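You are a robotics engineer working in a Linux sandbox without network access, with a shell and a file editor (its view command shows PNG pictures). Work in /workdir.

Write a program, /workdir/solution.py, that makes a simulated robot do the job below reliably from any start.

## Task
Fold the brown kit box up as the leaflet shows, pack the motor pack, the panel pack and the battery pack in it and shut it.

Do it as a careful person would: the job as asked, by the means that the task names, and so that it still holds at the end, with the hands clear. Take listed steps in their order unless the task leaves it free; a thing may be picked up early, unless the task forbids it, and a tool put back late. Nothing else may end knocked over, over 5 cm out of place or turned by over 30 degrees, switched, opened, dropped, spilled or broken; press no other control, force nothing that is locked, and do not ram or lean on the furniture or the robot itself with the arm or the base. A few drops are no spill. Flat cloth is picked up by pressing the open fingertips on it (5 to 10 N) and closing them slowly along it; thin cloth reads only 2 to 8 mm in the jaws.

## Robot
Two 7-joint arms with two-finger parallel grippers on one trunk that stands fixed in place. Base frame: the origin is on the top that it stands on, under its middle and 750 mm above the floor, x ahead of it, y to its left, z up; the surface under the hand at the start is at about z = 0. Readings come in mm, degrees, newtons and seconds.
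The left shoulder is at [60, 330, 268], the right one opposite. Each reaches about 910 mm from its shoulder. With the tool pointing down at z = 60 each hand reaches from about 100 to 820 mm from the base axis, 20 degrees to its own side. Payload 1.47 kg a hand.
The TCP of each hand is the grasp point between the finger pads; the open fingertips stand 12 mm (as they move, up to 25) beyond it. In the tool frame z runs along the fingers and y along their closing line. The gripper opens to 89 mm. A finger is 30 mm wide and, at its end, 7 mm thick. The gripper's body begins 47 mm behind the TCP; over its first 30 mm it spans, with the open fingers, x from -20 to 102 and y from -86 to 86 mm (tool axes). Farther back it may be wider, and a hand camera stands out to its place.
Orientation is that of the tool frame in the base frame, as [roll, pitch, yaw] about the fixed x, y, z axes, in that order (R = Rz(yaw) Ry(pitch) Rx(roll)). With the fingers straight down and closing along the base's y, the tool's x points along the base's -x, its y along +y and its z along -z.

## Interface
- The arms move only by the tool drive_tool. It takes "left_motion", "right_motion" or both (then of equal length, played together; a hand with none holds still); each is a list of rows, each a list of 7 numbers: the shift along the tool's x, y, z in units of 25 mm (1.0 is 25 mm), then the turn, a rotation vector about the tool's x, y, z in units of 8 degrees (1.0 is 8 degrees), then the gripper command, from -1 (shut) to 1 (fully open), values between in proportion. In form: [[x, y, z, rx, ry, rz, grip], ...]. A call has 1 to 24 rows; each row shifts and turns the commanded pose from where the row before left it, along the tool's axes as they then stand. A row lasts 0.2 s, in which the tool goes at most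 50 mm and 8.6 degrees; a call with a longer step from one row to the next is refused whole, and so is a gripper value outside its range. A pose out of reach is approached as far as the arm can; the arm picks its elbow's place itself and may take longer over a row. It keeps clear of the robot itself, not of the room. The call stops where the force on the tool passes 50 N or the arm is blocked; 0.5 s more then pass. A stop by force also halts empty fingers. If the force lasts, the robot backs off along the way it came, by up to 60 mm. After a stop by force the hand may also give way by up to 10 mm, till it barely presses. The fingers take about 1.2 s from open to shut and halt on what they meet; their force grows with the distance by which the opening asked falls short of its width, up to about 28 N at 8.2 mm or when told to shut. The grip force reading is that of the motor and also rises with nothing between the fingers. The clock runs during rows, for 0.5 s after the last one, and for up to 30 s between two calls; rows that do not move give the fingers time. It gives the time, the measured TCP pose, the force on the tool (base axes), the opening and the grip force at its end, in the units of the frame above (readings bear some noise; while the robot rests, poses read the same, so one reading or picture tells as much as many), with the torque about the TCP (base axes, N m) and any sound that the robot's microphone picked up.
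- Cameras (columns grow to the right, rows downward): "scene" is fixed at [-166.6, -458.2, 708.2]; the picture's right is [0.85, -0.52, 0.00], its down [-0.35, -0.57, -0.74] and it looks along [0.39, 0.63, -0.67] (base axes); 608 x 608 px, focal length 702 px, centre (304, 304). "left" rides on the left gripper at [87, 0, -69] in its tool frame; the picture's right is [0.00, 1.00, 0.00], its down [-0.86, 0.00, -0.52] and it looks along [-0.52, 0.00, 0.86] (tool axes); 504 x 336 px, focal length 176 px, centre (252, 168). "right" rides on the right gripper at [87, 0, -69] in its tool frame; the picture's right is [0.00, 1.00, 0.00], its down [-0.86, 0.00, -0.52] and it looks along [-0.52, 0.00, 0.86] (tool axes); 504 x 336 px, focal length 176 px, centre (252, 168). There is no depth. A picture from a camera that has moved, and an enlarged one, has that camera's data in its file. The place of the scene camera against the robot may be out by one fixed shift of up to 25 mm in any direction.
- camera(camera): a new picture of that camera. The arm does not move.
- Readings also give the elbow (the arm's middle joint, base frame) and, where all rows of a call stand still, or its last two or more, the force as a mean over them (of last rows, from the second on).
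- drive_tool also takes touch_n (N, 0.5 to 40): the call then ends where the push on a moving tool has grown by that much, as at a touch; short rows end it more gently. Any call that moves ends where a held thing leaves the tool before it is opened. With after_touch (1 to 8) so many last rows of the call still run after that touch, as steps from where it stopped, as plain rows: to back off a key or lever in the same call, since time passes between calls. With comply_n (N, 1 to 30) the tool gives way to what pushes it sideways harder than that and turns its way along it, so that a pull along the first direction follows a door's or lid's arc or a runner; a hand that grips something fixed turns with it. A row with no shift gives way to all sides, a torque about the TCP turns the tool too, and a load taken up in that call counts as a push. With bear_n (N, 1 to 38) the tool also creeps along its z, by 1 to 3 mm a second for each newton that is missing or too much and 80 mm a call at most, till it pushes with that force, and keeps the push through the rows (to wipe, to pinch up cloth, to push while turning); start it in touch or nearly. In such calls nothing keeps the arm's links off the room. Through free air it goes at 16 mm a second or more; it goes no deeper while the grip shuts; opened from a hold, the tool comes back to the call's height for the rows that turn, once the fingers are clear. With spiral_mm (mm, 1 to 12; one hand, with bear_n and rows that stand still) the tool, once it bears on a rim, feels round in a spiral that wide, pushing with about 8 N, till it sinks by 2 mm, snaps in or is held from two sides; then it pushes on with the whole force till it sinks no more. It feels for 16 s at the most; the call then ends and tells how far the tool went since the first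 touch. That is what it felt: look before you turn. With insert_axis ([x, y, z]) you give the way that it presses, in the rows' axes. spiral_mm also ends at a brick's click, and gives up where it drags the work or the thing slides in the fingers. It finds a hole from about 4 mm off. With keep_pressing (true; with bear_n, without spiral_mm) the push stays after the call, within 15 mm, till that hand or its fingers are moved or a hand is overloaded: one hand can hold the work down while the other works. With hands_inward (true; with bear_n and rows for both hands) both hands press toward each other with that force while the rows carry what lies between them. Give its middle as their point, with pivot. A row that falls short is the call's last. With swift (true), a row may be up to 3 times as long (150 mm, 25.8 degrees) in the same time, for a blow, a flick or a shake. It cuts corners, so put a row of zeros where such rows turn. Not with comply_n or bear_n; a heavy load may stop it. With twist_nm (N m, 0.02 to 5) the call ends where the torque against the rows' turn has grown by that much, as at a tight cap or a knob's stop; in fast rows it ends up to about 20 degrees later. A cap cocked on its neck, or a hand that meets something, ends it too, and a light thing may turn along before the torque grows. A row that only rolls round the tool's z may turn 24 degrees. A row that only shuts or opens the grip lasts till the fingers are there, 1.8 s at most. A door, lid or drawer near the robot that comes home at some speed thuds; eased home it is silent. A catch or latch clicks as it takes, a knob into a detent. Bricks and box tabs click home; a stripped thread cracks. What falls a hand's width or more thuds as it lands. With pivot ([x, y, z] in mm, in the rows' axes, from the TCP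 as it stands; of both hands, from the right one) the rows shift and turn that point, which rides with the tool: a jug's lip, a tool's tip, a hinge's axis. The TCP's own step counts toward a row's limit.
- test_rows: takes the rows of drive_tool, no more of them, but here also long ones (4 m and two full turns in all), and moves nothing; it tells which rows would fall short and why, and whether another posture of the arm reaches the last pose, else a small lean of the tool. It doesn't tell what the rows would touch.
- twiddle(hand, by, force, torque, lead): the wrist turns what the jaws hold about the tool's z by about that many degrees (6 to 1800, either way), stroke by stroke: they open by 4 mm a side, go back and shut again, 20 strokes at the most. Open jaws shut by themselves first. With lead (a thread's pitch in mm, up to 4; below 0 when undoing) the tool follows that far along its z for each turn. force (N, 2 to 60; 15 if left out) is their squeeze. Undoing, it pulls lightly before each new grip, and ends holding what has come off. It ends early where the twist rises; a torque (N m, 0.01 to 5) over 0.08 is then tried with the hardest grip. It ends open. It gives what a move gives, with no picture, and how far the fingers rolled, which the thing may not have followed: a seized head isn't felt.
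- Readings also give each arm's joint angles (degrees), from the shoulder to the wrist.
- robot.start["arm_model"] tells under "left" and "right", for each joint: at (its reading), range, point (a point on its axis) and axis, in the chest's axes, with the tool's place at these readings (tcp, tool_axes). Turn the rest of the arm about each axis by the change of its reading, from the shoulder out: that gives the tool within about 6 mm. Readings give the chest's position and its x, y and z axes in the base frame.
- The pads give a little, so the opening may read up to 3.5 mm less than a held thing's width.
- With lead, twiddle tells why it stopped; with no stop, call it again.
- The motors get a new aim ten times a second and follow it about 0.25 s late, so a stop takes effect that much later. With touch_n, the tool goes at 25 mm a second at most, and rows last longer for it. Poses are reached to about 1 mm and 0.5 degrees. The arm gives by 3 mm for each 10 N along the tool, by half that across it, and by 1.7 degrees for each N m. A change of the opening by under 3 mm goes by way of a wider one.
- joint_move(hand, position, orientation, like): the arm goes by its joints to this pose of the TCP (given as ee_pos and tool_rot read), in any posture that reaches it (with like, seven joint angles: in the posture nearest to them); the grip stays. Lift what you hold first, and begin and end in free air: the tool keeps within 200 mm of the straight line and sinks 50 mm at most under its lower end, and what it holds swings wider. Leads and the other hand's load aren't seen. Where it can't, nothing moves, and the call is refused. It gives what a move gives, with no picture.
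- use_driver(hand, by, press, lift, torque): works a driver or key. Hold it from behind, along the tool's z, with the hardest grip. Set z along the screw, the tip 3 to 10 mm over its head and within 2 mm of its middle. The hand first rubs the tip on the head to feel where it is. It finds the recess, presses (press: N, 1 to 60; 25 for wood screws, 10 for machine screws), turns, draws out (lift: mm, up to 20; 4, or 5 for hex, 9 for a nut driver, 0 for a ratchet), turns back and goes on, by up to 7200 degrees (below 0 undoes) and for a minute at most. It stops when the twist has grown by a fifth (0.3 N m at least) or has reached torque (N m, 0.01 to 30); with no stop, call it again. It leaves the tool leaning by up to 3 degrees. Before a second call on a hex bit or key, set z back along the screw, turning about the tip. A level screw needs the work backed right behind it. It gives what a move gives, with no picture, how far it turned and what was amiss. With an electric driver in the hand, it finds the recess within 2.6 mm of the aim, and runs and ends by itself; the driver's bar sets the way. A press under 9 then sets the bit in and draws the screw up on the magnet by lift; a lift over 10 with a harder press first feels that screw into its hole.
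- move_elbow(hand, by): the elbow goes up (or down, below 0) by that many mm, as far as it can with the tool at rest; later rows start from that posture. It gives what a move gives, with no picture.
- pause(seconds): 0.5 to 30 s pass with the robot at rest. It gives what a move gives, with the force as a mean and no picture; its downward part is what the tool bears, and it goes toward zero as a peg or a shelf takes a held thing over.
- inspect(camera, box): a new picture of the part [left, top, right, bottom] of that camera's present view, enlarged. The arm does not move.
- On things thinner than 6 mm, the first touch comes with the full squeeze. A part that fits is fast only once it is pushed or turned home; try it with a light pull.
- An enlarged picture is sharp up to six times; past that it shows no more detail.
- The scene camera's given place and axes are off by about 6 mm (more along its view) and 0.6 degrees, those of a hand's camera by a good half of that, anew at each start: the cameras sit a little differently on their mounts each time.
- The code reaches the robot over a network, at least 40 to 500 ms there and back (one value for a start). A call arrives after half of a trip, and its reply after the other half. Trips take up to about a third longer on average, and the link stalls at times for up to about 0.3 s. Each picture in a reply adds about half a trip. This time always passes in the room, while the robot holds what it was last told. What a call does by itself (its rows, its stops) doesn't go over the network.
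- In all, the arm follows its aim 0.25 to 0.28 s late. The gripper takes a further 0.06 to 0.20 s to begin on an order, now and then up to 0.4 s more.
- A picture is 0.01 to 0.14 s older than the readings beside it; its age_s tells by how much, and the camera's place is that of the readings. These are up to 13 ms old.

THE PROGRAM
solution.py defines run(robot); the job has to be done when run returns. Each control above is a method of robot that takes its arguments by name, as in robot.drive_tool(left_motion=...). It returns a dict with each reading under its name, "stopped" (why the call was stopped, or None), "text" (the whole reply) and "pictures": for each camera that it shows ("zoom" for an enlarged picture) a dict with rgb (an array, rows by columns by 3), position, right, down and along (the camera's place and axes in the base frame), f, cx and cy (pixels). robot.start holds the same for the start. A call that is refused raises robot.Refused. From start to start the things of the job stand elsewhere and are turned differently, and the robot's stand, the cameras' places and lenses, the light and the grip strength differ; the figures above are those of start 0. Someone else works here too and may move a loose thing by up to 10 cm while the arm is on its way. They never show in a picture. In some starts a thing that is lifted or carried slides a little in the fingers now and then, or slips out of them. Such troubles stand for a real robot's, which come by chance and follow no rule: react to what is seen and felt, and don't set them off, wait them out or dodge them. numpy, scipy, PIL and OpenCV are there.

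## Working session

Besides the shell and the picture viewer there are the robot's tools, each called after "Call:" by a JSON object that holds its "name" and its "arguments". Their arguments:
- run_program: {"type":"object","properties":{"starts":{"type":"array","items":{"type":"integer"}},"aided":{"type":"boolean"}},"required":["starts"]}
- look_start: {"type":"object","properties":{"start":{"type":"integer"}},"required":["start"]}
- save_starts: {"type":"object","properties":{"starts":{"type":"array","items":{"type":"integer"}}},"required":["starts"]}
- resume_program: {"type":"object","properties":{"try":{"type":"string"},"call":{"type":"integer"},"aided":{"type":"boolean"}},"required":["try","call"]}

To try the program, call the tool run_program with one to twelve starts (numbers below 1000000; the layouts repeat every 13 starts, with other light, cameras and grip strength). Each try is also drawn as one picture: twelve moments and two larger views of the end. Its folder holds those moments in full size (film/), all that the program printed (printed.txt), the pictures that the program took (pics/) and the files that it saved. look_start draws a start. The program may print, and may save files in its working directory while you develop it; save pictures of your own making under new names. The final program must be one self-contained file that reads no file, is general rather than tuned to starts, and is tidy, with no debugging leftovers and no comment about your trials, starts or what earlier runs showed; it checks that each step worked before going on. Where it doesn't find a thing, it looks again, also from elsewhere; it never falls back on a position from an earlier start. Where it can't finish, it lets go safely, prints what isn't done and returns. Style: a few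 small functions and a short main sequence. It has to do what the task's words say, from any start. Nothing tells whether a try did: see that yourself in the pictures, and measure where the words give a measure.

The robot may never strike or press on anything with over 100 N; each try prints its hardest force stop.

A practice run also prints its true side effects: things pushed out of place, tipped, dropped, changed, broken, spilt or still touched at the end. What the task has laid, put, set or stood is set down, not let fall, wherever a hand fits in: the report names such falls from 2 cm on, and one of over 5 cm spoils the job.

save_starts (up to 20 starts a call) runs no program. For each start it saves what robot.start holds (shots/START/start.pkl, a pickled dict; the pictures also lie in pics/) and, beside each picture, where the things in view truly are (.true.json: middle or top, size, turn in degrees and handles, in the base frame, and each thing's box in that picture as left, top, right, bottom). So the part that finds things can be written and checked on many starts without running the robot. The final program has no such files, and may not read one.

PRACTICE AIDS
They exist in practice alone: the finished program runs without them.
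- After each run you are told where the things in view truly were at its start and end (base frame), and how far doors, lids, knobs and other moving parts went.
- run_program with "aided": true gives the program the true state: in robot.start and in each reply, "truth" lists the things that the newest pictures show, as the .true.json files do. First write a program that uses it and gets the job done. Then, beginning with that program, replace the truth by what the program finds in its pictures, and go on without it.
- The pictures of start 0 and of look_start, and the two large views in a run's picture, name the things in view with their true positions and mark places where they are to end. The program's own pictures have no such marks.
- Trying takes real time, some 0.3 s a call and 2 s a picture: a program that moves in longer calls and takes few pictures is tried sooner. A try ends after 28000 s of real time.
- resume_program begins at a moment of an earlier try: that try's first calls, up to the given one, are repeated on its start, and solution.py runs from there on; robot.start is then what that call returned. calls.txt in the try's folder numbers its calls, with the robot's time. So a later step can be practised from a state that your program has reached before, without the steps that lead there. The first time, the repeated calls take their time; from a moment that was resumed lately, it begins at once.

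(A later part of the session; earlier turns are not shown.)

Call:
{"name": "run_program", "arguments": {"starts": [91,92,93,94,95,96,97,98,99,100,101,103], "aided": true}}

```text
start 91: the program ran to its end; ended at 803 s after 471 calls; force stops 0; side effects: none; picture: runs/071_start91/film.png
truly, at the start (base frame, mm): brown kit box middle [163.0, 152.0, 2.0], turned 0.0 degrees; motor pack middle [318.0, -121.0, 22.0], turned 127.0 degrees; panel pack middle [252.0, -162.0, 17.0], turned 118.0 degrees; battery pack middle [186.0, -203.0, 18.0], turned 130.0 degrees; box leaflet middle [420.0, 187.0, 133.0], turned -88.0 degrees; brown kit box right back ear middle [283.0, 248.0, 2.0], turned to 0.0 degrees (shut 90.0, open 0.0); brown kit box right side middle [284.0, 153.0, 2.0], turned to 0.0 degrees (shut 90.0, open 0.0); pack board middle [252.0, -162.0, 4.0], turned 122.0 degrees; brown kit box right lid wing middle [272.0, 342.0, 2.0], turned to 0.0 degrees (shut 90.0, open 0.0); brown kit box right front ear middle [284.0, 56.0, 2.0], turned to -0.0 degrees (shut 90.0, open 0.0); brown kit box back wall middle [162.0, 248.0, 2.0], turned to -0.0 degrees (shut 90.0, open 0.0); brown kit box inner wall middle [164.0, 2.0, 2.0], turned to 0.0 degrees (shut 90.0, open 0.0); brown kit box wall top middle [164.0, 29.0, 2.0], turned to -0.0 degrees (shut 90.0, open 0.0); brown kit box lid middle [162.0, 339.0, 2.0], turned to 0.0 degrees (shut 90.0, open 0.0); brown kit box front wall middle [164.0, 57.0, 2.0], turned to -0.0 degrees (shut 90.0, open 0.0)
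truly, at the end (base frame, mm): brown kit box middle [194.0, 150.0, 2.0], turned 7.0 degrees; motor pack middle [318.0, -121.0, 22.0], turned 127.0 degrees; brown kit box inside top [193.0, 152.0, 3.0], turned 7.0 degrees; panel pack middle [252.0, -162.0, 17.0], turned 118.0 degrees; battery pack middle [186.0, -203.0, 18.0], turned 130.0 degrees; brown kit box wall top middle [201.0, 82.0, 50.0], turned to 88.5 degrees (shut 90.0, open 0.0); brown kit box front wall middle [202.0, 79.0, 26.0], turned to 89.4 degrees (shut 90.0, open 0.0); brown kit box inner wall middle [201.0, 86.0, 26.0], turned to 90.7 degrees (shut 90.0, open 0.0); brown kit box left side middle [98.0, 139.0, 26.0], turned to 90.4 degrees (shut 90.0, open 0.0); brown kit box right side middle [290.0, 161.0, 26.0], turned to 89.6 degrees (shut 90.0, open 0.0); brown kit box left back ear middle [81.0, 232.0, 26.0], turned to -12.3 degrees (shut 90.0, open 0.0); brown kit box back wall middle [183.0, 245.0, 2.0], turned to 0.0 degrees (shut 90.0, open 0.0); box leaflet middle [420.0, 187.0, 133.0], turned -88.0 degrees; brown kit box right back ear middle [284.0, 256.0, 25.0], turned to -10.1 degrees (shut 90.0, open 0.0); pack board middle [252.0, -162.0, 4.0], turned 122.0 degrees; brown kit box right lid wing middle [282.0, 350.0, 2.0], turned to 0.2 degrees (shut 90.0, open 0.0)
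truly, parts that move: brown kit box right back ear turns from 90 (shut) to 0 (open) degrees: 0 at the start, -25.2 to 0.2 on the way, -10.1 at the end; brown kit box right side turns from 90 (shut) to 0 (open) degrees: 0 at the start, 0 to 146.3 on the way, 89.6 at the end; brown kit box right lid wing turns from 90 (shut) to 0 (open) degrees: 0 at the start, 0 to 0.2 on the way, 0.2 at the end; brown kit box right front ear turns from 90 (shut) to 0 (open) degrees: -0 at the start, -25.3 to 146.9 on the way, 89.6 at the end; brown kit box back wall turns from 90 (shut) to 0 (open) degrees: -0 at the start, -0.3 to 1.3 on the way, 0 at the end; brown kit box inner wall turns from 90 (shut) to 0 (open) degrees: 0 at the start, 0 to 109.4 on the way, 90.7 at the end; brown kit box wall top turns from 90 (shut) to 0 (open) degrees: -0 at the start, -0 to 90.5 on the way, 88.5 at the end; brown kit box lid turns from 90 (shut) to 0 (open) degrees: 0 at the start, -0.2 to 0.1 on the way, 0 at the end
0
roll_wall: a pose was out of reach
roll_wall: the tabs do not click
roll_wall: the tabs do not click
roll_wall: the tabs do not click
Stopped: roll_wall did not work. Not done: roll wall, back ears, clear the way, near wing, far wing, fold flap, back wall, pack box, shut lid

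start 92: the program ran to its end; ended at 656 s after 473 calls; force stops 0; side effects: none; picture: runs/071_start92/film.png
truly, at the start (base frame, mm): brown kit box middle [180.0, 150.0, 2.0], turned -16.0 degrees; motor pack middle [270.0, -349.0, 22.0], turned 22.0 degrees; panel pack middle [247.0, -274.0, 17.0], turned 13.0 degrees; battery pack middle [223.0, -200.0, 18.0], turned 25.0 degrees; box leaflet middle [515.0, -29.0, 133.0], turned -108.0 degrees; brown kit box right side middle [296.0, 116.0, 2.0], turned to 0.0 degrees (shut 90.0, open 0.0); brown kit box right back ear middle [322.0, 208.0, 2.0], turned to 0.0 degrees (shut 90.0, open 0.0); brown kit box right front ear middle [268.0, 23.0, 2.0], turned to -0.0 degrees (shut 90.0, open 0.0); brown kit box right lid wing middle [339.0, 301.0, 2.0], turned to 0.0 degrees (shut 90.0, open 0.0); pack board middle [247.0, -274.0, 4.0], turned 17.0 degrees; brown kit box back wall middle [207.0, 242.0, 2.0], turned to -0.0 degrees (shut 90.0, open 0.0); brown kit box front wall middle [153.0, 58.0, 2.0], turned to -0.0 degrees (shut 90.0, open 0.0); brown kit box wall top middle [145.0, 32.0, 2.0], turned to -0.0 degrees (shut 90.0, open 0.0); brown kit box inner wall middle [138.0, 6.0, 2.0], turned to 0.0 degrees (shut 90.0, open 0.0); brown kit box lid middle [232.0, 329.0, 2.0], turned to 0.0 degrees (shut 90.0, open 0.0)
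truly, at the end (base frame, mm): brown kit box middle [193.0, 148.0, 2.0], turned 8.0 degrees; motor pack middle [270.0, -349.0, 22.0], turned 22.0 degrees; brown kit box inside top [193.0, 150.0, 3.0], turned 8.0 degrees; panel pack middle [247.0, -274.0, 17.0], turned 13.0 degrees; battery pack middle [223.0, -200.0, 18.0], turned 25.0 degrees; brown kit box wall top middle [203.0, 81.0, 50.0], turned to 87.3 degrees (shut 90.0, open 0.0); brown kit box inner wall middle [202.0, 84.0, 26.0], turned to 91.8 degrees (shut 90.0, open 0.0); brown kit box front wall middle [203.0, 77.0, 26.0], turned to 89.4 degrees (shut 90.0, open 0.0); brown kit box left side middle [98.0, 135.0, 26.0], turned to 90.6 degrees (shut 90.0, open 0.0); brown kit box right side middle [289.0, 162.0, 26.0], turned to 89.6 degrees (shut 90.0, open 0.0); brown kit box left back ear middle [79.0, 228.0, 26.0], turned to -12.0 degrees (shut 90.0, open 0.0); brown kit box back wall middle [180.0, 243.0, 2.0], turned to -0.0 degrees (shut 90.0, open 0.0); brown kit box right back ear middle [280.0, 256.0, 25.0], turned to -9.6 degrees (shut 90.0, open 0.0); brown kit box right lid wing middle [276.0, 351.0, 2.0], turned to 0.2 degrees (shut 90.0, open 0.0); brown kit box lid middle [168.0, 333.0, 2.0], turned to 0.0 degrees (shut 90.0, open 0.0); box leaflet middle [515.0, -29.0, 133.0], turned -108.0 degrees
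truly, parts that move: brown kit box right side turns from 90 (shut) to 0 (open) degrees: 0 at the start, 0 to 146.2 on the way, 89.6 at the end; brown kit box right back ear turns from 90 (shut) to 0 (open) degrees: 0 at the start, -24.5 to 0 on the way, -9.6 at the end; brown kit box right front ear turns from 90 (shut) to 0 (open) degrees: -0 at the start, -24.6 to 142.8 on the way, 89.6 at the end; brown kit box right lid wing turns from 90 (shut) to 0 (open) degrees: 0 at the start, 0 to 0.2 on the way, 0.2 at the end; brown kit box back wall turns from 90 (shut) to 0 (open) degrees: -0 at the start, -0.3 to 0.3 on the way, -0 at the end; brown kit box front wall turns from 90 (shut) to 0 (open) degrees: -0 at the start, -0.2 to 90.6 on the way, 89.4 at the end; brown kit box wall top turns from 90 (shut) to 0 (open) degrees: -0 at the start, -0 to 92.2 on the way, 87.3 at the end; brown kit box inner wall turns from 90 (shut) to 0 (open) degrees: 0 at the start, 0 to 109.4 on the way, 91.8 at the end
1
roll_wall: a pose was out of reach
roll_wall: the tabs do not click
roll_wall: the tabs do not click
roll_wall: the tabs do not click
Stopped: roll_wall did not work. Not done: roll wall, back ears, clear the way, near wing, far wing, fold flap, back wall, pack box, shut lid

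start 93: the program ran to its end; ended at 706 s after 496 calls; force stops 0; side effects: none; picture: runs/071_start93/film.png
truly, at the start (base frame, mm): brown kit box middle [164.0, -140.0, 2.0], turned -11.0 degrees; motor pack middle [84.0, -575.0, 22.0], turned -52.0 degrees; brown kit box inside top [164.0, -139.0, 3.0], turned -11.0 degrees; panel pack middle [150.0, -532.0, 17.0], turned -61.0 degrees; battery pack middle [215.0, -489.0, 18.0], turned -49.0 degrees; box leaflet middle [462.0, -190.0, 133.0], turned -106.0 degrees; brown kit box right lid wing middle [309.0, 23.0, 2.0], turned to 0.0 degrees (shut 90.0, open 0.0); brown kit box right back ear middle [301.0, -71.0, 2.0], turned to 0.0 degrees (shut 90.0, open 0.0); brown kit box right side middle [282.0, -164.0, 2.0], turned to 0.0 degrees (shut 90.0, open 0.0); pack board middle [150.0, -532.0, 4.0], turned -57.0 degrees; brown kit box lid middle [201.0, 42.0, 2.0], turned to 0.0 degrees (shut 90.0, open 0.0); brown kit box lid flap middle [218.0, 126.0, 2.0], turned to 0.0 degrees (shut 90.0, open 0.0); yellow t-shirt middle [101.0, -1023.0, 36.0]; brown kit box back wall middle [183.0, -47.0, 2.0], turned to -0.0 degrees (shut 90.0, open 0.0)
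truly, at the end (base frame, mm): brown kit box middle [187.0, 148.0, 2.0], turned 7.0 degrees; brown kit box inside top [187.0, 149.0, 3.0], turned 7.0 degrees; panel pack middle [150.0, -532.0, 17.0], turned -61.0 degrees; battery pack middle [215.0, -489.0, 18.0], turned -49.0 degrees; brown kit box wall top middle [195.0, 80.0, 50.0], turned to 88.3 degrees (shut 90.0, open 0.0); brown kit box inner wall middle [195.0, 83.0, 26.0], turned to 90.8 degrees (shut 90.0, open 0.0); brown kit box front wall middle [195.0, 76.0, 26.0], turned to 89.4 degrees (shut 90.0, open 0.0); brown kit box left side middle [91.0, 137.0, 26.0], turned to 90.8 degrees (shut 90.0, open 0.0); brown kit box right side middle [283.0, 159.0, 26.0], turned to 89.9 degrees (shut 90.0, open 0.0); brown kit box left back ear middle [74.0, 230.0, 26.0], turned to -13.0 degrees (shut 90.0, open 0.0); brown kit box back wall middle [176.0, 243.0, 2.0], turned to 0.0 degrees (shut 90.0, open 0.0); brown kit box right back ear middle [276.0, 254.0, 25.0], turned to -9.3 degrees (shut 90.0, open 0.0); brown kit box right lid wing middle [274.0, 349.0, 2.0], turned to 0.2 degrees (shut 90.0, open 0.0); brown kit box lid middle [165.0, 333.0, 2.0], turned to 0.0 degrees (shut 90.0, open 0.0); brown kit box left lid wing middle [56.0, 323.0, 2.0], turned to 0.1 degrees (shut 90.0, open 0.0); brown kit box lid flap middle [155.0, 418.0, 2.0], turned to 0.0 degrees (shut 90.0, open 0.0)
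truly, parts that move: brown kit box right lid wing turns from 90 (shut) to 0 (open) degrees: 0 at the start, 0 to 0.3 on the way, 0.2 at the end; brown kit box right back ear turns from 90 (shut) to 0 (open) degrees: 0 at the start, -23.1 to 0.2 on the way, -9.3 at the end; brown kit box right side turns from 90 (shut) to 0 (open) degrees: 0 at the start, 0 to 145.7 on the way, 89.9 at the end; brown kit box lid turns from 90 (shut) to 0 (open) degrees: 0 at the start, -0.2 to 0.2 on the way, 0 at the end; brown kit box lid flap turns from 90 (shut) to 0 (open) degrees: 0 at the start, 0 to 0 on the way, 0 at the end; brown kit box back wall turns from 90 (shut) to 0 (open) degrees: -0 at the start, -0.3 to 1 on the way, 0 at the end; brown kit box right front ear turns from 90 (shut) to 0 (open) degrees: -0 at the start, -23.2 to 146.9 on the way, 89.6 at the end; brown kit box inner wall turns from 90 (shut) to 0 (open) degrees: 0 at the start, 0 to 109.4 on the way, 90.8 at the end
2
roll_wall: a pose was out of reach
roll_wall: the tabs do not click
roll_wall: the tabs do not click
roll_wall: the tabs do not click
Stopped: roll_wall did not work. Not done: roll wall, back ears, clear the way, near wing, far wing, fold flap, back wall, pack box, shut lid

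start 94: the program ran to its end; ended at 705 s after 460 calls; force stops 0; side effects: none; picture: runs/071_start94/film.png
truly, at the start (base frame, mm): brown kit box middle [174.0, 145.0, 2.0], turned -12.0 degrees; motor pack middle [197.0, -169.0, 22.0], turned -63.0 degrees; brown kit box inside top [174.0, 147.0, 3.0], turned -12.0 degrees; panel pack middle [270.0, -140.0, 17.0], turned -72.0 degrees; battery pack middle [342.0, -111.0, 18.0], turned -60.0 degrees; box leaflet middle [473.0, 211.0, 133.0], turned -81.0 degrees; pack board middle [270.0, -140.0, 4.0], turned -68.0 degrees; brown kit box right back ear middle [312.0, 213.0, 2.0], turned to 0.0 degrees (shut 90.0, open 0.0); brown kit box right side middle [292.0, 120.0, 2.0], turned to 0.0 degrees (shut 90.0, open 0.0); brown kit box right lid wing middle [321.0, 307.0, 2.0], turned to 0.0 degrees (shut 90.0, open 0.0); brown kit box right front ear middle [272.0, 25.0, 2.0], turned to -0.0 degrees (shut 90.0, open 0.0); brown kit box back wall middle [194.0, 239.0, 2.0], turned to -0.0 degrees (shut 90.0, open 0.0); brown kit box lid middle [213.0, 327.0, 2.0], turned to 0.0 degrees (shut 90.0, open 0.0); brown kit box inner wall middle [143.0, -2.0, 2.0], turned to 0.0 degrees (shut 90.0, open 0.0); brown kit box front wall middle [154.0, 52.0, 2.0], turned to -0.0 degrees (shut 90.0, open 0.0); brown kit box lid flap middle [231.0, 411.0, 2.0], turned to 0.0 degrees (shut 90.0, open 0.0)
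truly, at the end (base frame, mm): brown kit box middle [198.0, 154.0, 2.0], turned 5.0 degrees; motor pack middle [197.0, -169.0, 22.0], turned -63.0 degrees; brown kit box inside top [198.0, 156.0, 3.0], turned 5.0 degrees; panel pack middle [270.0, -140.0, 17.0], turned -72.0 degrees; battery pack middle [342.0, -111.0, 18.0], turned -60.0 degrees; brown kit box wall top middle [204.0, 86.0, 50.0], turned to 88.4 degrees (shut 90.0, open 0.0); brown kit box front wall middle [204.0, 83.0, 26.0], turned to 89.4 degrees (shut 90.0, open 0.0); brown kit box inner wall middle [204.0, 90.0, 26.0], turned to 90.8 degrees (shut 90.0, open 0.0); brown kit box left side middle [102.0, 145.0, 26.0], turned to 90.7 degrees (shut 90.0, open 0.0); brown kit box right side middle [294.0, 163.0, 26.0], turned to 89.8 degrees (shut 90.0, open 0.0); brown kit box left back ear middle [87.0, 239.0, 26.0], turned to -13.9 degrees (shut 90.0, open 0.0); brown kit box back wall middle [189.0, 250.0, 2.0], turned to 0.0 degrees (shut 90.0, open 0.0); brown kit box right back ear middle [291.0, 258.0, 25.0], turned to -12.4 degrees (shut 90.0, open 0.0); pack board middle [270.0, -140.0, 4.0], turned -68.0 degrees; box leaflet middle [473.0, 211.0, 133.0], turned -81.0 degrees; brown kit box right lid wing middle [290.0, 353.0, 2.0], turned to 0.3 degrees (shut 90.0, open 0.0)
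truly, parts that move: brown kit box right back ear turns from 90 (shut) to 0 (open) degrees: 0 at the start, -25 to 0 on the way, -12.4 at the end; brown kit box right side turns from 90 (shut) to 0 (open) degrees: 0 at the start, 0 to 146.4 on the way, 89.8 at the end; brown kit box right lid wing turns from 90 (shut) to 0 (open) degrees: 0 at the start, 0 to 0.3 on the way, 0.3 at the end; brown kit box right front ear turns from 90 (shut) to 0 (open) degrees: -0 at the start, -25 to 146.2 on the way, 89.6 at the end; brown kit box back wall turns from 90 (shut) to 0 (open) degrees: -0 at the start, -0.6 to 0.3 on the way, 0 at the end; brown kit box lid turns from 90 (shut) to 0 (open) degrees: 0 at the start, -0.2 to 0.1 on the way, 0 at the end; brown kit box inner wall turns from 90 (shut) to 0 (open) degrees: 0 at the start, 0 to 108.8 on the way, 90.8 at the end; brown kit box front wall turns from 90 (shut) to 0 (open) degrees: -0 at the start, -0.2 to 90.5 on the way, 89.4 at the end
3
roll_wall: a pose was out of reach
roll_wall: the tabs do not click
roll_wall: the tabs do not click
roll_wall: the tabs do not click
Stopped: roll_wall did not work. Not done: roll wall, back ears, clear the way, near wing, far wing, fold flap, back wall, pack box, shut lid

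start 95: the program ran to its end; ended at 848 s after 370 calls; force stops 1, the hardest at 51 N; side effects: none; picture: runs/071_start95/film.png
truly, at the start (base frame, mm): brown kit box middle [152.0, -148.0, 2.0], turned -22.0 degrees; motor pack middle [215.0, -491.0, 22.0], turned 106.0 degrees; brown kit box inside top [153.0, -147.0, 3.0], turned -22.0 degrees; panel pack middle [138.0, -506.0, 17.0], turned 97.0 degrees; battery pack middle [61.0, -521.0, 18.0], turned 109.0 degrees; box leaflet middle [482.0, -149.0, 133.0], turned -84.0 degrees; brown kit box right lid wing middle [325.0, -13.0, 2.0], turned to 0.0 degrees (shut 90.0, open 0.0); brown kit box right back ear middle [300.0, -105.0, 2.0], turned to 0.0 degrees (shut 90.0, open 0.0); brown kit box lid middle [222.0, 25.0, 2.0], turned to 0.0 degrees (shut 90.0, open 0.0); brown kit box right side middle [264.0, -193.0, 2.0], turned to 0.0 degrees (shut 90.0, open 0.0); brown kit box lid flap middle [254.0, 105.0, 2.0], turned to 0.0 degrees (shut 90.0, open 0.0); brown kit box back wall middle [188.0, -59.0, 2.0], turned to -0.0 degrees (shut 90.0, open 0.0); yellow t-shirt middle [101.0, -923.0, 36.0]; brown kit box right front ear middle [228.0, -283.0, 2.0], turned to -0.0 degrees (shut 90.0, open 0.0); brown kit box left lid wing middle [121.0, 69.0, 2.0], turned to 0.0 degrees (shut 90.0, open 0.0); blue tray middle [195.0, -935.0, 20.0], turned -90.0 degrees
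truly, at the end (base frame, mm): brown kit box middle [196.0, 160.0, 5.0], turned 7.0 degrees; brown kit box inside top [196.0, 161.0, 6.0], turned 7.0 degrees; battery pack middle [61.0, -521.0, 18.0], turned 109.0 degrees; brown kit box inner wall middle [207.0, 72.0, 58.0], turned to 66.3 degrees (shut 90.0, open 0.0); brown kit box left front ear middle [131.0, 75.0, 31.0], turned to 77.1 degrees (shut 90.0, open 0.0); brown kit box front wall middle [207.0, 72.0, 19.0], turned to 49.1 degrees (shut 90.0, open 0.0); brown kit box right front ear middle [279.0, 92.0, 31.0], turned to 76.3 degrees (shut 90.0, open 0.0); brown kit box left side middle [95.0, 147.0, 28.0], turned to 76.4 degrees (shut 90.0, open 0.0); brown kit box right side middle [298.0, 170.0, 28.0], turned to 76.7 degrees (shut 90.0, open 0.0); brown kit box left back ear middle [78.0, 240.0, 31.0], turned to -13.4 degrees (shut 90.0, open 0.0); brown kit box back wall middle [185.0, 255.0, 7.0], turned to -5.3 degrees (shut 90.0, open 0.0); brown kit box right back ear middle [293.0, 265.0, 31.0], turned to -12.8 degrees (shut 90.0, open 0.0); brown kit box right lid wing middle [284.0, 360.0, 4.0], turned to 0.1 degrees (shut 90.0, open 0.0); brown kit box lid middle [175.0, 344.0, 4.0], turned to 1.3 degrees (shut 90.0, open 0.0); brown kit box lid flap middle [165.0, 430.0, 2.0], turned to 0.4 degrees (shut 90.0, open 0.0); box leaflet middle [482.0, -149.0, 133.0], turned -84.0 degrees
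truly, parts that move: brown kit box right lid wing turns from 90 (shut) to 0 (open) degrees: 0 at the start, 0 to 0.1 on the way, 0.1 at the end; brown kit box right back ear turns from 90 (shut) to 0 (open) degrees: 0 at the start, -28.7 to 0.2 on the way, -12.8 at the end; brown kit box lid turns from 90 (shut) to 0 (open) degrees: 0 at the start, -3.9 to 1.3 on the way, 1.3 at the end; brown kit box right side turns from 90 (shut) to 0 (open) degrees: 0 at the start, 0 to 147.7 on the way, 76.7 at the end; brown kit box lid flap turns from 90 (shut) to 0 (open) degrees: 0 at the start, 0 to 0.4 on the way, 0.4 at the end; brown kit box back wall turns from 90 (shut) to 0 (open) degrees: -0 at the start, -18.6 to 0.2 on the way, -5.3 at the end; brown kit box right front ear turns from 90 (shut) to 0 (open) degrees: -0 at the start, -28.8 to 147.2 on the way, 76.3 at the end; brown kit box left lid wing turns from 90 (shut) to 0 (open) degrees: 0 at the start, -0.1 to 1.2 on the way, -0.1 at the end
4
roll_wall: the tabs do not click
roll_wall: the tabs do not click
roll_wall: the tabs do not click
roll_wall: stopped in row 3 (left hand): the force on the tool passed its limit at 51 N (the readings are from after the stop); the commanded pose is now the measured one
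Stopped: roll_wall did not work. Not done: roll wall, back ears, clear the way, near wing, far wing, fold flap, back wall, pack box, shut lid

start 96: the program ran to its end; ended at 768 s after 470 calls; force stops 0; side effects: none; picture: runs/071_start96/film.png
truly, at the start (base frame, mm): brown kit box middle [175.0, 170.0, 2.0], turned -4.0 degrees; motor pack middle [196.0, -201.0, 22.0], turned 89.0 degrees; brown kit box inside top [175.0, 172.0, 3.0], turned -4.0 degrees; panel pack middle [118.0, -193.0, 17.0], turned 80.0 degrees; battery pack middle [40.0, -186.0, 18.0], turned 92.0 degrees; box leaflet middle [442.0, 123.0, 133.0], turned -88.0 degrees; brown kit box right side middle [295.0, 161.0, 2.0], turned to 0.0 degrees (shut 90.0, open 0.0); brown kit box right back ear middle [302.0, 256.0, 2.0], turned to 0.0 degrees (shut 90.0, open 0.0); brown kit box right front ear middle [288.0, 64.0, 2.0], turned to -0.0 degrees (shut 90.0, open 0.0); brown kit box right lid wing middle [299.0, 351.0, 2.0], turned to 0.0 degrees (shut 90.0, open 0.0); brown kit box back wall middle [182.0, 266.0, 2.0], turned to -0.0 degrees (shut 90.0, open 0.0); brown kit box front wall middle [168.0, 75.0, 2.0], turned to -0.0 degrees (shut 90.0, open 0.0); brown kit box wall top middle [166.0, 48.0, 2.0], turned to -0.0 degrees (shut 90.0, open 0.0); pack board middle [118.0, -193.0, 4.0], turned 84.0 degrees; brown kit box inner wall middle [164.0, 21.0, 2.0], turned to 0.0 degrees (shut 90.0, open 0.0); brown kit box lid middle [189.0, 356.0, 2.0], turned to 0.0 degrees (shut 90.0, open 0.0)
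truly, at the end (base frame, mm): brown kit box middle [193.0, 154.0, 2.0], turned 5.0 degrees; motor pack middle [196.0, -201.0, 22.0], turned 89.0 degrees; brown kit box inside top [193.0, 155.0, 3.0], turned 5.0 degrees; panel pack middle [118.0, -193.0, 17.0], turned 80.0 degrees; battery pack middle [40.0, -186.0, 18.0], turned 92.0 degrees; brown kit box wall top middle [199.0, 85.0, 50.0], turned to 84.2 degrees (shut 90.0, open 0.0); brown kit box inner wall middle [198.0, 89.0, 27.0], turned to 94.9 degrees (shut 90.0, open 0.0); brown kit box front wall middle [199.0, 82.0, 26.0], turned to 89.4 degrees (shut 90.0, open 0.0); brown kit box left side middle [97.0, 145.0, 26.0], turned to 90.5 degrees (shut 90.0, open 0.0); brown kit box right side middle [289.0, 162.0, 26.0], turned to 90.0 degrees (shut 90.0, open 0.0); brown kit box left back ear middle [82.0, 239.0, 26.0], turned to -13.5 degrees (shut 90.0, open 0.0); box leaflet middle [442.0, 123.0, 133.0], turned -88.0 degrees; brown kit box back wall middle [184.0, 249.0, 2.0], turned to -0.0 degrees (shut 90.0, open 0.0); brown kit box right back ear middle [286.0, 257.0, 26.0], turned to -10.7 degrees (shut 90.0, open 0.0); brown kit box right lid wing middle [286.0, 352.0, 2.0], turned to 0.2 degrees (shut 90.0, open 0.0); pack board middle [118.0, -193.0, 4.0], turned 84.0 degrees
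truly, parts that move: brown kit box right side turns from 90 (shut) to 0 (open) degrees: 0 at the start, 0 to 146.5 on the way, 90 at the end; brown kit box right back ear turns from 90 (shut) to 0 (open) degrees: 0 at the start, -25.7 to 0.1 on the way, -10.7 at the end; brown kit box right front ear turns from 90 (shut) to 0 (open) degrees: -0 at the start, -25.7 to 149.5 on the way, 89.6 at the end; brown kit box right lid wing turns from 90 (shut) to 0 (open) degrees: 0 at the start, 0 to 0.2 on the way, 0.2 at the end; brown kit box back wall turns from 90 (shut) to 0 (open) degrees: -0 at the start, -1.2 to 0.4 on the way, -0 at the end; brown kit box front wall turns from 90 (shut) to 0 (open) degrees: -0 at the start, -0.3 to 90.6 on the way, 89.4 at the end; brown kit box wall top turns from 90 (shut) to 0 (open) degrees: -0 at the start, -2.3 to 86.5 on the way, 84.2 at the end; brown kit box inner wall turns from 90 (shut) to 0 (open) degrees: 0 at the start, 0 to 126.1 on the way, 94.9 at the end
5
roll_wall: a pose was out of reach
roll_wall: the tabs do not click
roll_wall: the tabs do not click
roll_wall: the tabs do not click
Stopped: roll_wall did not work. Not done: roll wall, back ears, clear the way, near wing, far wing, fold flap, back wall, pack box, shut lid

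start 97: the program ran to its end; ended at 765 s after 505 calls; force stops 0; side effects: none; picture: runs/071_start97/film.png
truly, at the start (base frame, mm): brown kit box middle [120.0, 182.0, 2.0], turned 175.0 degrees; motor pack middle [173.0, 520.0, 22.0], turned 51.0 degrees; brown kit box inside top [120.0, 181.0, 3.0], turned 175.0 degrees; panel pack middle [117.0, 574.0, 17.0], turned 42.0 degrees; battery pack middle [62.0, 629.0, 18.0], turned 54.0 degrees; brown kit box left back ear middle [233.0, 78.0, 2.0], turned to 0.0 degrees (shut 90.0, open 0.0); brown kit box left lid wing middle [215.0, -15.0, 2.0], turned to 0.0 degrees (shut 90.0, open 0.0); brown kit box left side middle [241.0, 172.0, 2.0], turned to 0.0 degrees (shut 90.0, open 0.0); pack board middle [117.0, 574.0, 4.0], turned 46.0 degrees; yellow t-shirt middle [149.0, 973.0, 36.0]; brown kit box left front ear middle [248.0, 270.0, 2.0], turned to -0.0 degrees (shut 90.0, open 0.0); blue tray middle [55.0, 985.0, 20.0], turned 90.0 degrees; brown kit box back wall middle [112.0, 87.0, 2.0], turned to -0.0 degrees (shut 90.0, open 0.0); brown kit box lid middle [105.0, -3.0, 2.0], turned to 0.0 degrees (shut 90.0, open 0.0)
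truly, at the end (base frame, mm): brown kit box middle [188.0, -149.0, 2.0], turned 173.0 degrees; motor pack middle [173.0, 520.0, 22.0], turned 51.0 degrees; brown kit box inside top [188.0, -150.0, 3.0], turned 173.0 degrees; panel pack middle [117.0, 574.0, 17.0], turned 42.0 degrees; battery pack middle [62.0, 629.0, 18.0], turned 54.0 degrees; brown kit box wall top middle [196.0, -81.0, 50.0], turned to 87.3 degrees (shut 90.0, open 0.0); brown kit box inner wall middle [196.0, -84.0, 26.0], turned to 91.8 degrees (shut 90.0, open 0.0); brown kit box front wall middle [197.0, -77.0, 26.0], turned to 89.4 degrees (shut 90.0, open 0.0); brown kit box right side middle [93.0, -137.0, 26.0], turned to 90.6 degrees (shut 90.0, open 0.0); brown kit box left side middle [284.0, -160.0, 26.0], turned to 89.8 degrees (shut 90.0, open 0.0); brown kit box right back ear middle [76.0, -231.0, 26.0], turned to -13.0 degrees (shut 90.0, open 0.0); brown kit box back wall middle [177.0, -244.0, 2.0], turned to -0.0 degrees (shut 90.0, open 0.0); brown kit box left back ear middle [277.0, -255.0, 25.0], turned to -9.0 degrees (shut 90.0, open 0.0); brown kit box left lid wing middle [276.0, -349.0, 2.0], turned to 0.2 degrees (shut 90.0, open 0.0); brown kit box lid middle [167.0, -334.0, 2.0], turned to -0.0 degrees (shut 90.0, open 0.0); brown kit box right lid wing middle [57.0, -324.0, 2.0], turned to 0.4 degrees (shut 90.0, open 0.0)
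truly, parts that move: brown kit box left back ear turns from 90 (shut) to 0 (open) degrees: 0 at the start, -21.8 to 0.3 on the way, -9 at the end; brown kit box left lid wing turns from 90 (shut) to 0 (open) degrees: 0 at the start, 0 to 0.3 on the way, 0.2 at the end; brown kit box left side turns from 90 (shut) to 0 (open) degrees: 0 at the start, 0 to 145.2 on the way, 89.8 at the end; brown kit box left front ear turns from 90 (shut) to 0 (open) degrees: -0 at the start, -21.9 to 147.2 on the way, 89.6 at the end; brown kit box back wall turns from 90 (shut) to 0 (open) degrees: -0 at the start, -0.6 to 0.7 on the way, -0 at the end; brown kit box lid turns from 90 (shut) to 0 (open) degrees: 0 at the start, -0.2 to 0.2 on the way, -0 at the end; brown kit box inner wall turns from 90 (shut) to 0 (open) degrees: 0 at the start, 0 to 109.2 on the way, 91.8 at the end; brown kit box wall top turns from 90 (shut) to 0 (open) degrees: -0 at the start, -0 to 89.9 on the way, 87.3 at the end
6
roll_wall: a pose was out of reach
roll_wall: the tabs do not click
roll_wall: the tabs do not click
roll_wall: the tabs do not click
Stopped: roll_wall did not work. Not done: roll wall, back ears, clear the way, near wing, far wing, fold flap, back wall, pack box, shut lid

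start 98: the program ran to its end; ended at 753 s after 454 calls; force stops 0; side effects: none; picture: runs/071_start98/film.png
truly, at the start (base frame, mm): brown kit box middle [70.0, -152.0, 2.0], turned -177.0 degrees; motor pack middle [216.0, 192.0, 22.0], turned 105.0 degrees; brown kit box inside top [70.0, -153.0, 3.0], turned -177.0 degrees; panel pack middle [139.0, 178.0, 17.0], turned 96.0 degrees; battery pack middle [62.0, 164.0, 18.0], turned 108.0 degrees; brown kit box left front ear middle [185.0, -47.0, 2.0], turned to -0.0 degrees (shut 90.0, open 0.0); brown kit box left side middle [191.0, -145.0, 2.0], turned to 0.0 degrees (shut 90.0, open 0.0)
truly, at the end (base frame, mm): brown kit box middle [194.0, -155.0, 2.0], turned 176.0 degrees; motor pack middle [216.0, 192.0, 22.0], turned 105.0 degrees; brown kit box inside top [194.0, -156.0, 3.0], turned 176.0 degrees; panel pack middle [139.0, 178.0, 17.0], turned 96.0 degrees; battery pack middle [62.0, 164.0, 18.0], turned 108.0 degrees; brown kit box wall top middle [199.0, -86.0, 50.0], turned to 85.9 degrees (shut 90.0, open 0.0); brown kit box inner wall middle [199.0, -90.0, 26.0], turned to 93.2 degrees (shut 90.0, open 0.0); brown kit box front wall middle [200.0, -83.0, 26.0], turned to 89.4 degrees (shut 90.0, open 0.0); brown kit box right side middle [98.0, -147.0, 26.0], turned to 90.7 degrees (shut 90.0, open 0.0); brown kit box left side middle [290.0, -162.0, 26.0], turned to 89.7 degrees (shut 90.0, open 0.0); brown kit box right back ear middle [81.0, -240.0, 26.0], turned to -21.1 degrees (shut 90.0, open 0.0); brown kit box back wall middle [187.0, -250.0, 2.0], turned to -0.0 degrees (shut 90.0, open 0.0); brown kit box left back ear middle [288.0, -257.0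, 25.0], turned to -10.0 degrees (shut 90.0, open 0.0); pack board middle [139.0, 178.0, 4.0], turned 100.0 degrees; brown kit box left lid wing middle [289.0, -352.0, 2.0], turned to 0.1 degrees (shut 90.0, open 0.0); brown kit box lid middle [180.0, -340.0, 2.0], turned to 0.0 degrees (shut 90.0, open 0.0)
truly, parts that move: brown kit box left front ear turns from 90 (shut) to 0 (open) degrees: -0 at the start, -24.9 to 147.2 on the way, 89.6 at the end; brown kit box left side turns from 90 (shut) to 0 (open) degrees: 0 at the start, 0 to 146.1 on the way, 89.7 at the end; brown kit box left lid wing turns from 90 (shut) to 0 (open) degrees: 0 at the start, 0 to 0.1 on the way, 0.1 at the end; brown kit box left back ear turns from 90 (shut) to 0 (open) degrees: 0 at the start, -24.8 to 0.1 on the way, -10 at the end; brown kit box lid turns from 90 (shut) to 0 (open) degrees: 0 at the start, -0.2 to 0.2 on the way, 0 at the end; brown kit box lid flap turns from 90 (shut) to 0 (open) degrees: 0 at the start, 0 to 0 on the way, -0 at the end; brown kit box back wall turns from 90 (shut) to 0 (open) degrees: -0 at the start, -0.8 to 0.4 on the way, -0 at the end; brown kit box front wall turns from 90 (shut) to 0 (open) degrees: -0 at the start, -0.2 to 90.6 on the way, 89.4 at the end
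7
roll_wall: a pose was out of reach
roll_wall: the tabs do not click
roll_wall: the tabs do not click
roll_wall: the tabs do not click
Stopped: roll_wall did not work. Not done: roll wall, back ears, clear the way, near wing, far wing, fold flap, back wall, pack box, shut lid

start 99: the program ran to its end; ended at 663 s after 480 calls; force stops 0; side effects: none; picture: runs/071_start99/film.png
truly, at the start (base frame, mm): brown kit box middle [151.0, -144.0, 2.0], turned -176.0 degrees; motor pack middle [200.0, 269.0, 22.0], turned -178.0 degrees; brown kit box inside top [151.0, -146.0, 3.0], turned -176.0 degrees; panel pack middle [195.0, 191.0, 17.0], turned 173.0 degrees; battery pack middle [191.0, 114.0, 18.0], turned -175.0 degrees; brown kit box left side middle [271.0, -137.0, 2.0], turned to 0.0 degrees (shut 90.0, open 0.0); brown kit box left front ear middle [265.0, -40.0, 2.0], turned to -0.0 degrees (shut 90.0, open 0.0); brown kit box left back ear middle [277.0, -232.0, 2.0], turned to 0.0 degrees (shut 90.0, open 0.0); pack board middle [195.0, 191.0, 4.0], turned 177.0 degrees; brown kit box left lid wing middle [273.0, -326.0, 2.0], turned to 0.0 degrees (shut 90.0, open 0.0); brown kit box front wall middle [145.0, -49.0, 2.0], turned to -0.0 degrees (shut 90.0, open 0.0); brown kit box back wall middle [157.0, -240.0, 2.0], turned to -0.0 degrees (shut 90.0, open 0.0); brown kit box wall top middle [143.0, -21.0, 2.0], turned to -0.0 degrees (shut 90.0, open 0.0); brown kit box inner wall middle [142.0, 5.0, 2.0], turned to 0.0 degrees (shut 90.0, open 0.0); brown kit box lid middle [163.0, -330.0, 2.0], turned to 0.0 degrees (shut 90.0, open 0.0)
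truly, at the end (base frame, mm): brown kit box middle [190.0, -151.0, 2.0], turned 173.0 degrees; motor pack middle [200.0, 269.0, 22.0], turned -178.0 degrees; brown kit box inside top [190.0, -152.0, 3.0], turned 173.0 degrees; panel pack middle [195.0, 191.0, 17.0], turned 173.0 degrees; battery pack middle [191.0, 114.0, 18.0], turned -175.0 degrees; brown kit box wall top middle [199.0, -83.0, 50.0], turned to 82.7 degrees (shut 90.0, open 0.0); brown kit box inner wall middle [198.0, -86.0, 27.0], turned to 96.4 degrees (shut 90.0, open 0.0); brown kit box front wall middle [199.0, -79.0, 26.0], turned to 89.4 degrees (shut 90.0, open 0.0); brown kit box right side middle [95.0, -138.0, 26.0], turned to 90.9 degrees (shut 90.0, open 0.0); brown kit box left side middle [286.0, -163.0, 26.0], turned to 89.8 degrees (shut 90.0, open 0.0); brown kit box right back ear middle [77.0, -231.0, 26.0], turned to -10.9 degrees (shut 90.0, open 0.0); brown kit box back wall middle [178.0, -246.0, 2.0], turned to -0.0 degrees (shut 90.0, open 0.0); brown kit box left back ear middle [278.0, -258.0, 26.0], turned to -9.8 degrees (shut 90.0, open 0.0); brown kit box left lid wing middle [275.0, -352.0, 2.0], turned to 0.2 degrees (shut 90.0, open 0.0); pack board middle [195.0, 191.0, 4.0], turned 177.0 degrees; brown kit box lid middle [166.0, -335.0, 2.0], turned to 0.0 degrees (shut 90.0, open 0.0)
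truly, parts that move: brown kit box left side turns from 90 (shut) to 0 (open) degrees: 0 at the start, 0 to 146.1 on the way, 89.8 at the end; brown kit box left front ear turns from 90 (shut) to 0 (open) degrees: -0 at the start, -24.2 to 149.5 on the way, 89.6 at the end; brown kit box left back ear turns from 90 (shut) to 0 (open) degrees: 0 at the start, -24.1 to 0 on the way, -9.8 at the end; brown kit box left lid wing turns from 90 (shut) to 0 (open) degrees: 0 at the start, 0 to 0.2 on the way, 0.2 at the end; brown kit box front wall turns from 90 (shut) to 0 (open) degrees: -0 at the start, -0.2 to 90.7 on the way, 89.4 at the end; brown kit box back wall turns from 90 (shut) to 0 (open) degrees: -0 at the start, -1.2 to 0.4 on the way, -0 at the end; brown kit box wall top turns from 90 (shut) to 0 (open) degrees: -0 at the start, -1.5 to 86.5 on the way, 82.7 at the end; brown kit box inner wall turns from 90 (shut) to 0 (open) degrees: 0 at the start, 0 to 126.3 on the way, 96.4 at the end
8
roll_wall: a pose was out of reach
roll_wall: the tabs do not click
roll_wall: the tabs do not click
roll_wall: the tabs do not click
Stopped: roll_wall did not work. Not done: roll wall, back ears, clear the way, near wing, far wing, fold flap, back wall, pack box, shut lid

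start 100: the program ran to its end; ended at 684 s after 496 calls; force stops 0; side effects: none; picture: runs/071_start100/film.png
truly, at the start (base frame, mm): brown kit box middle [195.0, -161.0, 2.0], turned 161.0 degrees; motor pack middle [211.0, 194.0, 22.0], turned 94.0 degrees; brown kit box inside top [195.0, -163.0, 3.0], turned 161.0 degrees; panel pack middle [133.0, 195.0, 17.0], turned 85.0 degrees; battery pack middle [55.0, 197.0, 18.0], turned 97.0 degrees; brown kit box left front ear middle [341.0, -107.0, 2.0], turned to -0.0 degrees (shut 90.0, open 0.0); brown kit box left side middle [310.0, -200.0, 2.0], turned to 0.0 degrees (shut 90.0, open 0.0); brown kit box left back ear middle [279.0, -290.0, 2.0], turned to 0.0 degrees (shut 90.0, open 0.0); brown kit box wall top middle [234.0, -44.0, 2.0], turned to -0.0 degrees (shut 90.0, open 0.0); brown kit box inner wall middle [243.0, -19.0, 2.0], turned to 0.0 degrees (shut 90.0, open 0.0); brown kit box front wall middle [226.0, -70.0, 2.0], turned to -0.0 degrees (shut 90.0, open 0.0); brown kit box back wall middle [165.0, -252.0, 2.0], turned to -0.0 degrees (shut 90.0, open 0.0); brown kit box left lid wing middle [240.0, -376.0, 2.0], turned to 0.0 degrees (shut 90.0, open 0.0)
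truly, at the end (base frame, mm): brown kit box middle [187.0, -145.0, 2.0], turned 173.0 degrees; motor pack middle [211.0, 194.0, 22.0], turned 94.0 degrees; brown kit box inside top [187.0, -147.0, 3.0], turned 173.0 degrees; panel pack middle [133.0, 195.0, 17.0], turned 85.0 degrees; battery pack middle [55.0, 197.0, 18.0], turned 97.0 degrees; brown kit box wall top middle [196.0, -77.0, 50.0], turned to 87.9 degrees (shut 90.0, open 0.0); brown kit box inner wall middle [196.0, -81.0, 26.0], turned to 91.2 degrees (shut 90.0, open 0.0); brown kit box front wall middle [196.0, -74.0, 26.0], turned to 89.4 degrees (shut 90.0, open 0.0); brown kit box right side middle [92.0, -133.0, 26.0], turned to 90.8 degrees (shut 90.0, open 0.0); brown kit box left side middle [283.0, -158.0, 26.0], turned to 89.8 degrees (shut 90.0, open 0.0); brown kit box right back ear middle [75.0, -227.0, 26.0], turned to -10.9 degrees (shut 90.0, open 0.0); brown kit box back wall middle [175.0, -240.0, 2.0], turned to -0.0 degrees (shut 90.0, open 0.0); brown kit box left back ear middle [276.0, -252.0, 25.0], turned to -9.6 degrees (shut 90.0, open 0.0); brown kit box left lid wing middle [273.0, -347.0, 2.0], turned to 0.3 degrees (shut 90.0, open 0.0); brown kit box lid middle [164.0, -330.0, 2.0], turned to 0.0 degrees (shut 90.0, open 0.0); pack board middle [133.0, 195.0, 4.0], turned 89.0 degrees
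truly, parts that move: brown kit box left front ear turns from 90 (shut) to 0 (open) degrees: -0 at the start, -23.9 to 148.7 on the way, 89.6 at the end; brown kit box left side turns from 90 (shut) to 0 (open) degrees: 0 at the start, 0 to 145.9 on the way, 89.8 at the end; brown kit box left back ear turns from 90 (shut) to 0 (open) degrees: 0 at the start, -23.9 to 0 on the way, -9.6 at the end; brown kit box wall top turns from 90 (shut) to 0 (open) degrees: -0 at the start, -0 to 89.4 on the way, 87.9 at the end; brown kit box inner wall turns from 90 (shut) to 0 (open) degrees: 0 at the start, 0 to 109.2 on the way, 91.2 at the end; brown kit box front wall turns from 90 (shut) to 0 (open) degrees: -0 at the start, -0.2 to 90.6 on the way, 89.4 at the end; brown kit box back wall turns from 90 (shut) to 0 (open) degrees: -0 at the start, -0.2 to 0.3 on the way, -0 at the end; brown kit box left lid wing turns from 90 (shut) to 0 (open) degrees: 0 at the start, 0 to 0.3 on the way, 0.3 at the end
9
roll_wall: a pose was out of reach
roll_wall: the tabs do not click
roll_wall: the tabs do not click
roll_wall: the tabs do not click
Stopped: roll_wall did not work. Not done: roll wall, back ears, clear the way, near wing, far wing, fold flap, back wall, pack box, shut lid

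start 101: the program ran to its end; ended at 724 s after 502 calls; force stops 0; side effects: none; picture: runs/071_start101/film.png
truly, at the start (base frame, mm): brown kit box middle [73.0, -180.0, 2.0], turned -172.0 degrees; motor pack middle [155.0, 72.0, 22.0], turned -1.0 degrees; brown kit box inside top [73.0, -182.0, 3.0], turned -172.0 degrees; panel pack middle [163.0, 150.0, 17.0], turned -10.0 degrees; battery pack middle [171.0, 228.0, 18.0], turned 2.0 degrees; brown kit box left side middle [192.0, -163.0, 2.0], turned to 0.0 degrees (shut 90.0, open 0.0); brown kit box left back ear middle [206.0, -257.0, 2.0], turned to 0.0 degrees (shut 90.0, open 0.0); brown kit box left front ear middle [178.0, -66.0, 2.0], turned to -0.0 degrees (shut 90.0, open 0.0); pack board middle [163.0, 150.0, 4.0], turned -6.0 degrees; brown kit box left lid wing middle [209.0, -352.0, 2.0], turned to 0.0 degrees (shut 90.0, open 0.0); brown kit box back wall middle [87.0, -275.0, 2.0], turned to -0.0 degrees (shut 90.0, open 0.0); brown kit box front wall middle [59.0, -86.0, 2.0], turned to -0.0 degrees (shut 90.0, open 0.0)
truly, at the end (base frame, mm): brown kit box middle [192.0, -151.0, 2.0], turned 172.0 degrees; motor pack middle [155.0, 75.0, 22.0], turned -1.0 degrees; brown kit box inside top [192.0, -153.0, 3.0], turned 172.0 degrees; panel pack middle [164.0, 152.0, 17.0], turned -10.0 degrees; battery pack middle [171.0, 230.0, 18.0], turned 2.0 degrees; brown kit box wall top middle [202.0, -84.0, 50.0], turned to 85.1 degrees (shut 90.0, open 0.0); brown kit box inner wall middle [201.0, -87.0, 27.0], turned to 94.0 degrees (shut 90.0, open 0.0); brown kit box front wall middle [202.0, -80.0, 26.0], turned to 89.4 degrees (shut 90.0, open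 0.0); brown kit box right side middle [97.0, -138.0, 26.0], turned to 90.8 degrees (shut 90.0, open 0.0); brown kit box left side middle [288.0, -165.0, 26.0], turned to 90.0 degrees (shut 90.0, open 0.0); brown kit box right back ear middle [79.0, -231.0, 26.0], turned to -11.2 degrees (shut 90.0, open 0.0); brown kit box back wall middle [179.0, -246.0, 2.0], turned to -0.0 degrees (shut 90.0, open 0.0); brown kit box left back ear middle [280.0, -259.0, 25.0], turned to -9.9 degrees (shut 90.0, open 0.0); pack board middle [164.0, 152.0, 4.0], turned -6.0 degrees; brown kit box left lid wing middle [276.0, -354.0, 2.0], turned to 0.4 degrees (shut 90.0, open 0.0); brown kit box lid middle [167.0, -336.0, 2.0], turned to 0.0 degrees (shut 90.0, open 0.0)
truly, parts that move: brown kit box left side turns from 90 (shut) to 0 (open) degrees: 0 at the start, -0.1 to 146.1 on the way, 90 at the end; brown kit box left back ear turns from 90 (shut) to 0 (open) degrees: 0 at the start, -24.2 to 0 on the way, -9.9 at the end; brown kit box left front ear turns from 90 (shut) to 0 (open) degrees: -0 at the start, -24.2 to 148.2 on the way, 89.6 at the end; brown kit box left lid wing turns from 90 (shut) to 0 (open) degrees: 0 at the start, 0 to 0.4 on the way, 0.4 at the end; brown kit box back wall turns from 90 (shut) to 0 (open) degrees: -0 at the start, -1.2 to 0.3 on the way, -0 at the end; brown kit box front wall turns from 90 (shut) to 0 (open) degrees: -0 at the start, -0.2 to 90.7 on the way, 89.4 at the end; brown kit box lid turns from 90 (shut) to 0 (open) degrees: 0 at the start, -0.2 to 0.2 on the way, 0 at the end; brown kit box lid flap turns from 90 (shut) to 0 (open) degrees: 0 at the start, 0 to 0 on the way, -0 at the end
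10
far_side: the card gives way
roll_wall: a pose was out of reach
roll_wall: the tabs do not click
roll_wall: the tabs do not click
roll_wall: the tabs do not click
Stopped: roll_wall did not work. Not done: roll wall, back ears, clear the way, near wing, far wing, fold flap, back wall, pack box, shut lid

start 103: the program ran to its end; ended at 834 s after 490 calls; force stops 0; side effects: none; picture: runs/071_start103/film.png
truly, at the start (base frame, mm): brown kit box middle [99.0, -163.0, 2.0], turned 20.0 degrees; motor pack middle [378.0, -578.0, 22.0], turned 66.0 degrees; panel pack middle [310.0, -540.0, 17.0], turned 57.0 degrees; battery pack middle [242.0, -502.0, 18.0], turned 69.0 degrees; box leaflet middle [438.0, -115.0, 133.0], turned -75.0 degrees; brown kit box right side middle [212.0, -121.0, 2.0], turned to 0.0 degrees (shut 90.0, open 0.0); yellow t-shirt middle [101.0, -1023.0, 36.0]; brown kit box right front ear middle [246.0, -213.0, 2.0], turned to -0.0 degrees (shut 90.0, open 0.0); brown kit box right back ear middle [179.0, -32.0, 2.0], turned to 0.0 degrees (shut 90.0, open 0.0); pack board middle [310.0, -540.0, 4.0], turned 61.0 degrees; blue tray middle [195.0, -1035.0, 20.0], turned -90.0 degrees; brown kit box right lid wing middle [137.0, 53.0, 2.0], turned to 0.0 degrees (shut 90.0, open 0.0)
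truly, at the end (base frame, mm): brown kit box middle [190.0, 148.0, 2.0], turned 7.0 degrees; motor pack middle [378.0, -578.0, 22.0], turned 66.0 degrees; brown kit box inside top [190.0, 150.0, 3.0], turned 7.0 degrees; panel pack middle [310.0, -540.0, 17.0], turned 57.0 degrees; brown kit box wall top middle [199.0, 80.0, 50.0], turned to 86.0 degrees (shut 90.0, open 0.0); brown kit box inner wall middle [198.0, 84.0, 26.0], turned to 93.2 degrees (shut 90.0, open 0.0); brown kit box front wall middle [199.0, 77.0, 26.0], turned to 89.4 degrees (shut 90.0, open 0.0); brown kit box left side middle [95.0, 136.0, 26.0], turned to 90.7 degrees (shut 90.0, open 0.0); brown kit box right side middle [286.0, 160.0, 26.0], turned to 89.9 degrees (shut 90.0, open 0.0); brown kit box left back ear middle [76.0, 228.0, 26.0], turned to -15.6 degrees (shut 90.0, open 0.0); brown kit box back wall middle [178.0, 243.0, 2.0], turned to -0.0 degrees (shut 90.0, open 0.0); brown kit box right back ear middle [278.0, 255.0, 25.0], turned to -8.0 degrees (shut 90.0, open 0.0); box leaflet middle [440.0, -114.0, 133.0], turned -76.0 degrees; brown kit box right lid wing middle [275.0, 350.0, 2.0], turned to 0.1 degrees (shut 90.0, open 0.0); brown kit box lid middle [166.0, 333.0, 2.0], turned to 0.0 degrees (shut 90.0, open 0.0); brown kit box left lid wing middle [57.0, 322.0, 2.0], turned to 0.4 degrees (shut 90.0, open 0.0)
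truly, parts that move: brown kit box right side turns from 90 (shut) to 0 (open) degrees: 0 at the start, 0 to 144.7 on the way, 89.9 at the end; brown kit box right front ear turns from 90 (shut) to 0 (open) degrees: -0 at the start, -21.1 to 147.6 on the way, 89.6 at the end; brown kit box right back ear turns from 90 (shut) to 0 (open) degrees: 0 at the start, -21.1 to 0.2 on the way, -8 at the end; brown kit box right lid wing turns from 90 (shut) to 0 (open) degrees: 0 at the start, 0 to 0.2 on the way, 0.1 at the end; brown kit box inner wall turns from 90 (shut) to 0 (open) degrees: -0 at the start, -0 to 124.1 on the way, 93.2 at the end; brown kit box wall top turns from 90 (shut) to 0 (open) degrees: -0 at the start, -0 to 88 on the way, 86 at the end; brown kit box front wall turns from 90 (shut) to 0 (open) degrees: -0 at the start, -0.2 to 90.6 on the way, 89.4 at the end; brown kit box left front ear turns from 90 (shut) to 0 (open) degrees: -0 at the start, -31 to 147.5 on the way, 89.6 at the end
12
roll_wall: a pose was out of reach
roll_wall: the tabs do not click
roll_wall: the tabs do not click
roll_wall: the tabs do not click
Stopped: roll_wall did not work. Not done: roll wall, back ears, clear the way, near wing, far wing, fold flap, back wall, pack box, shut lid
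```

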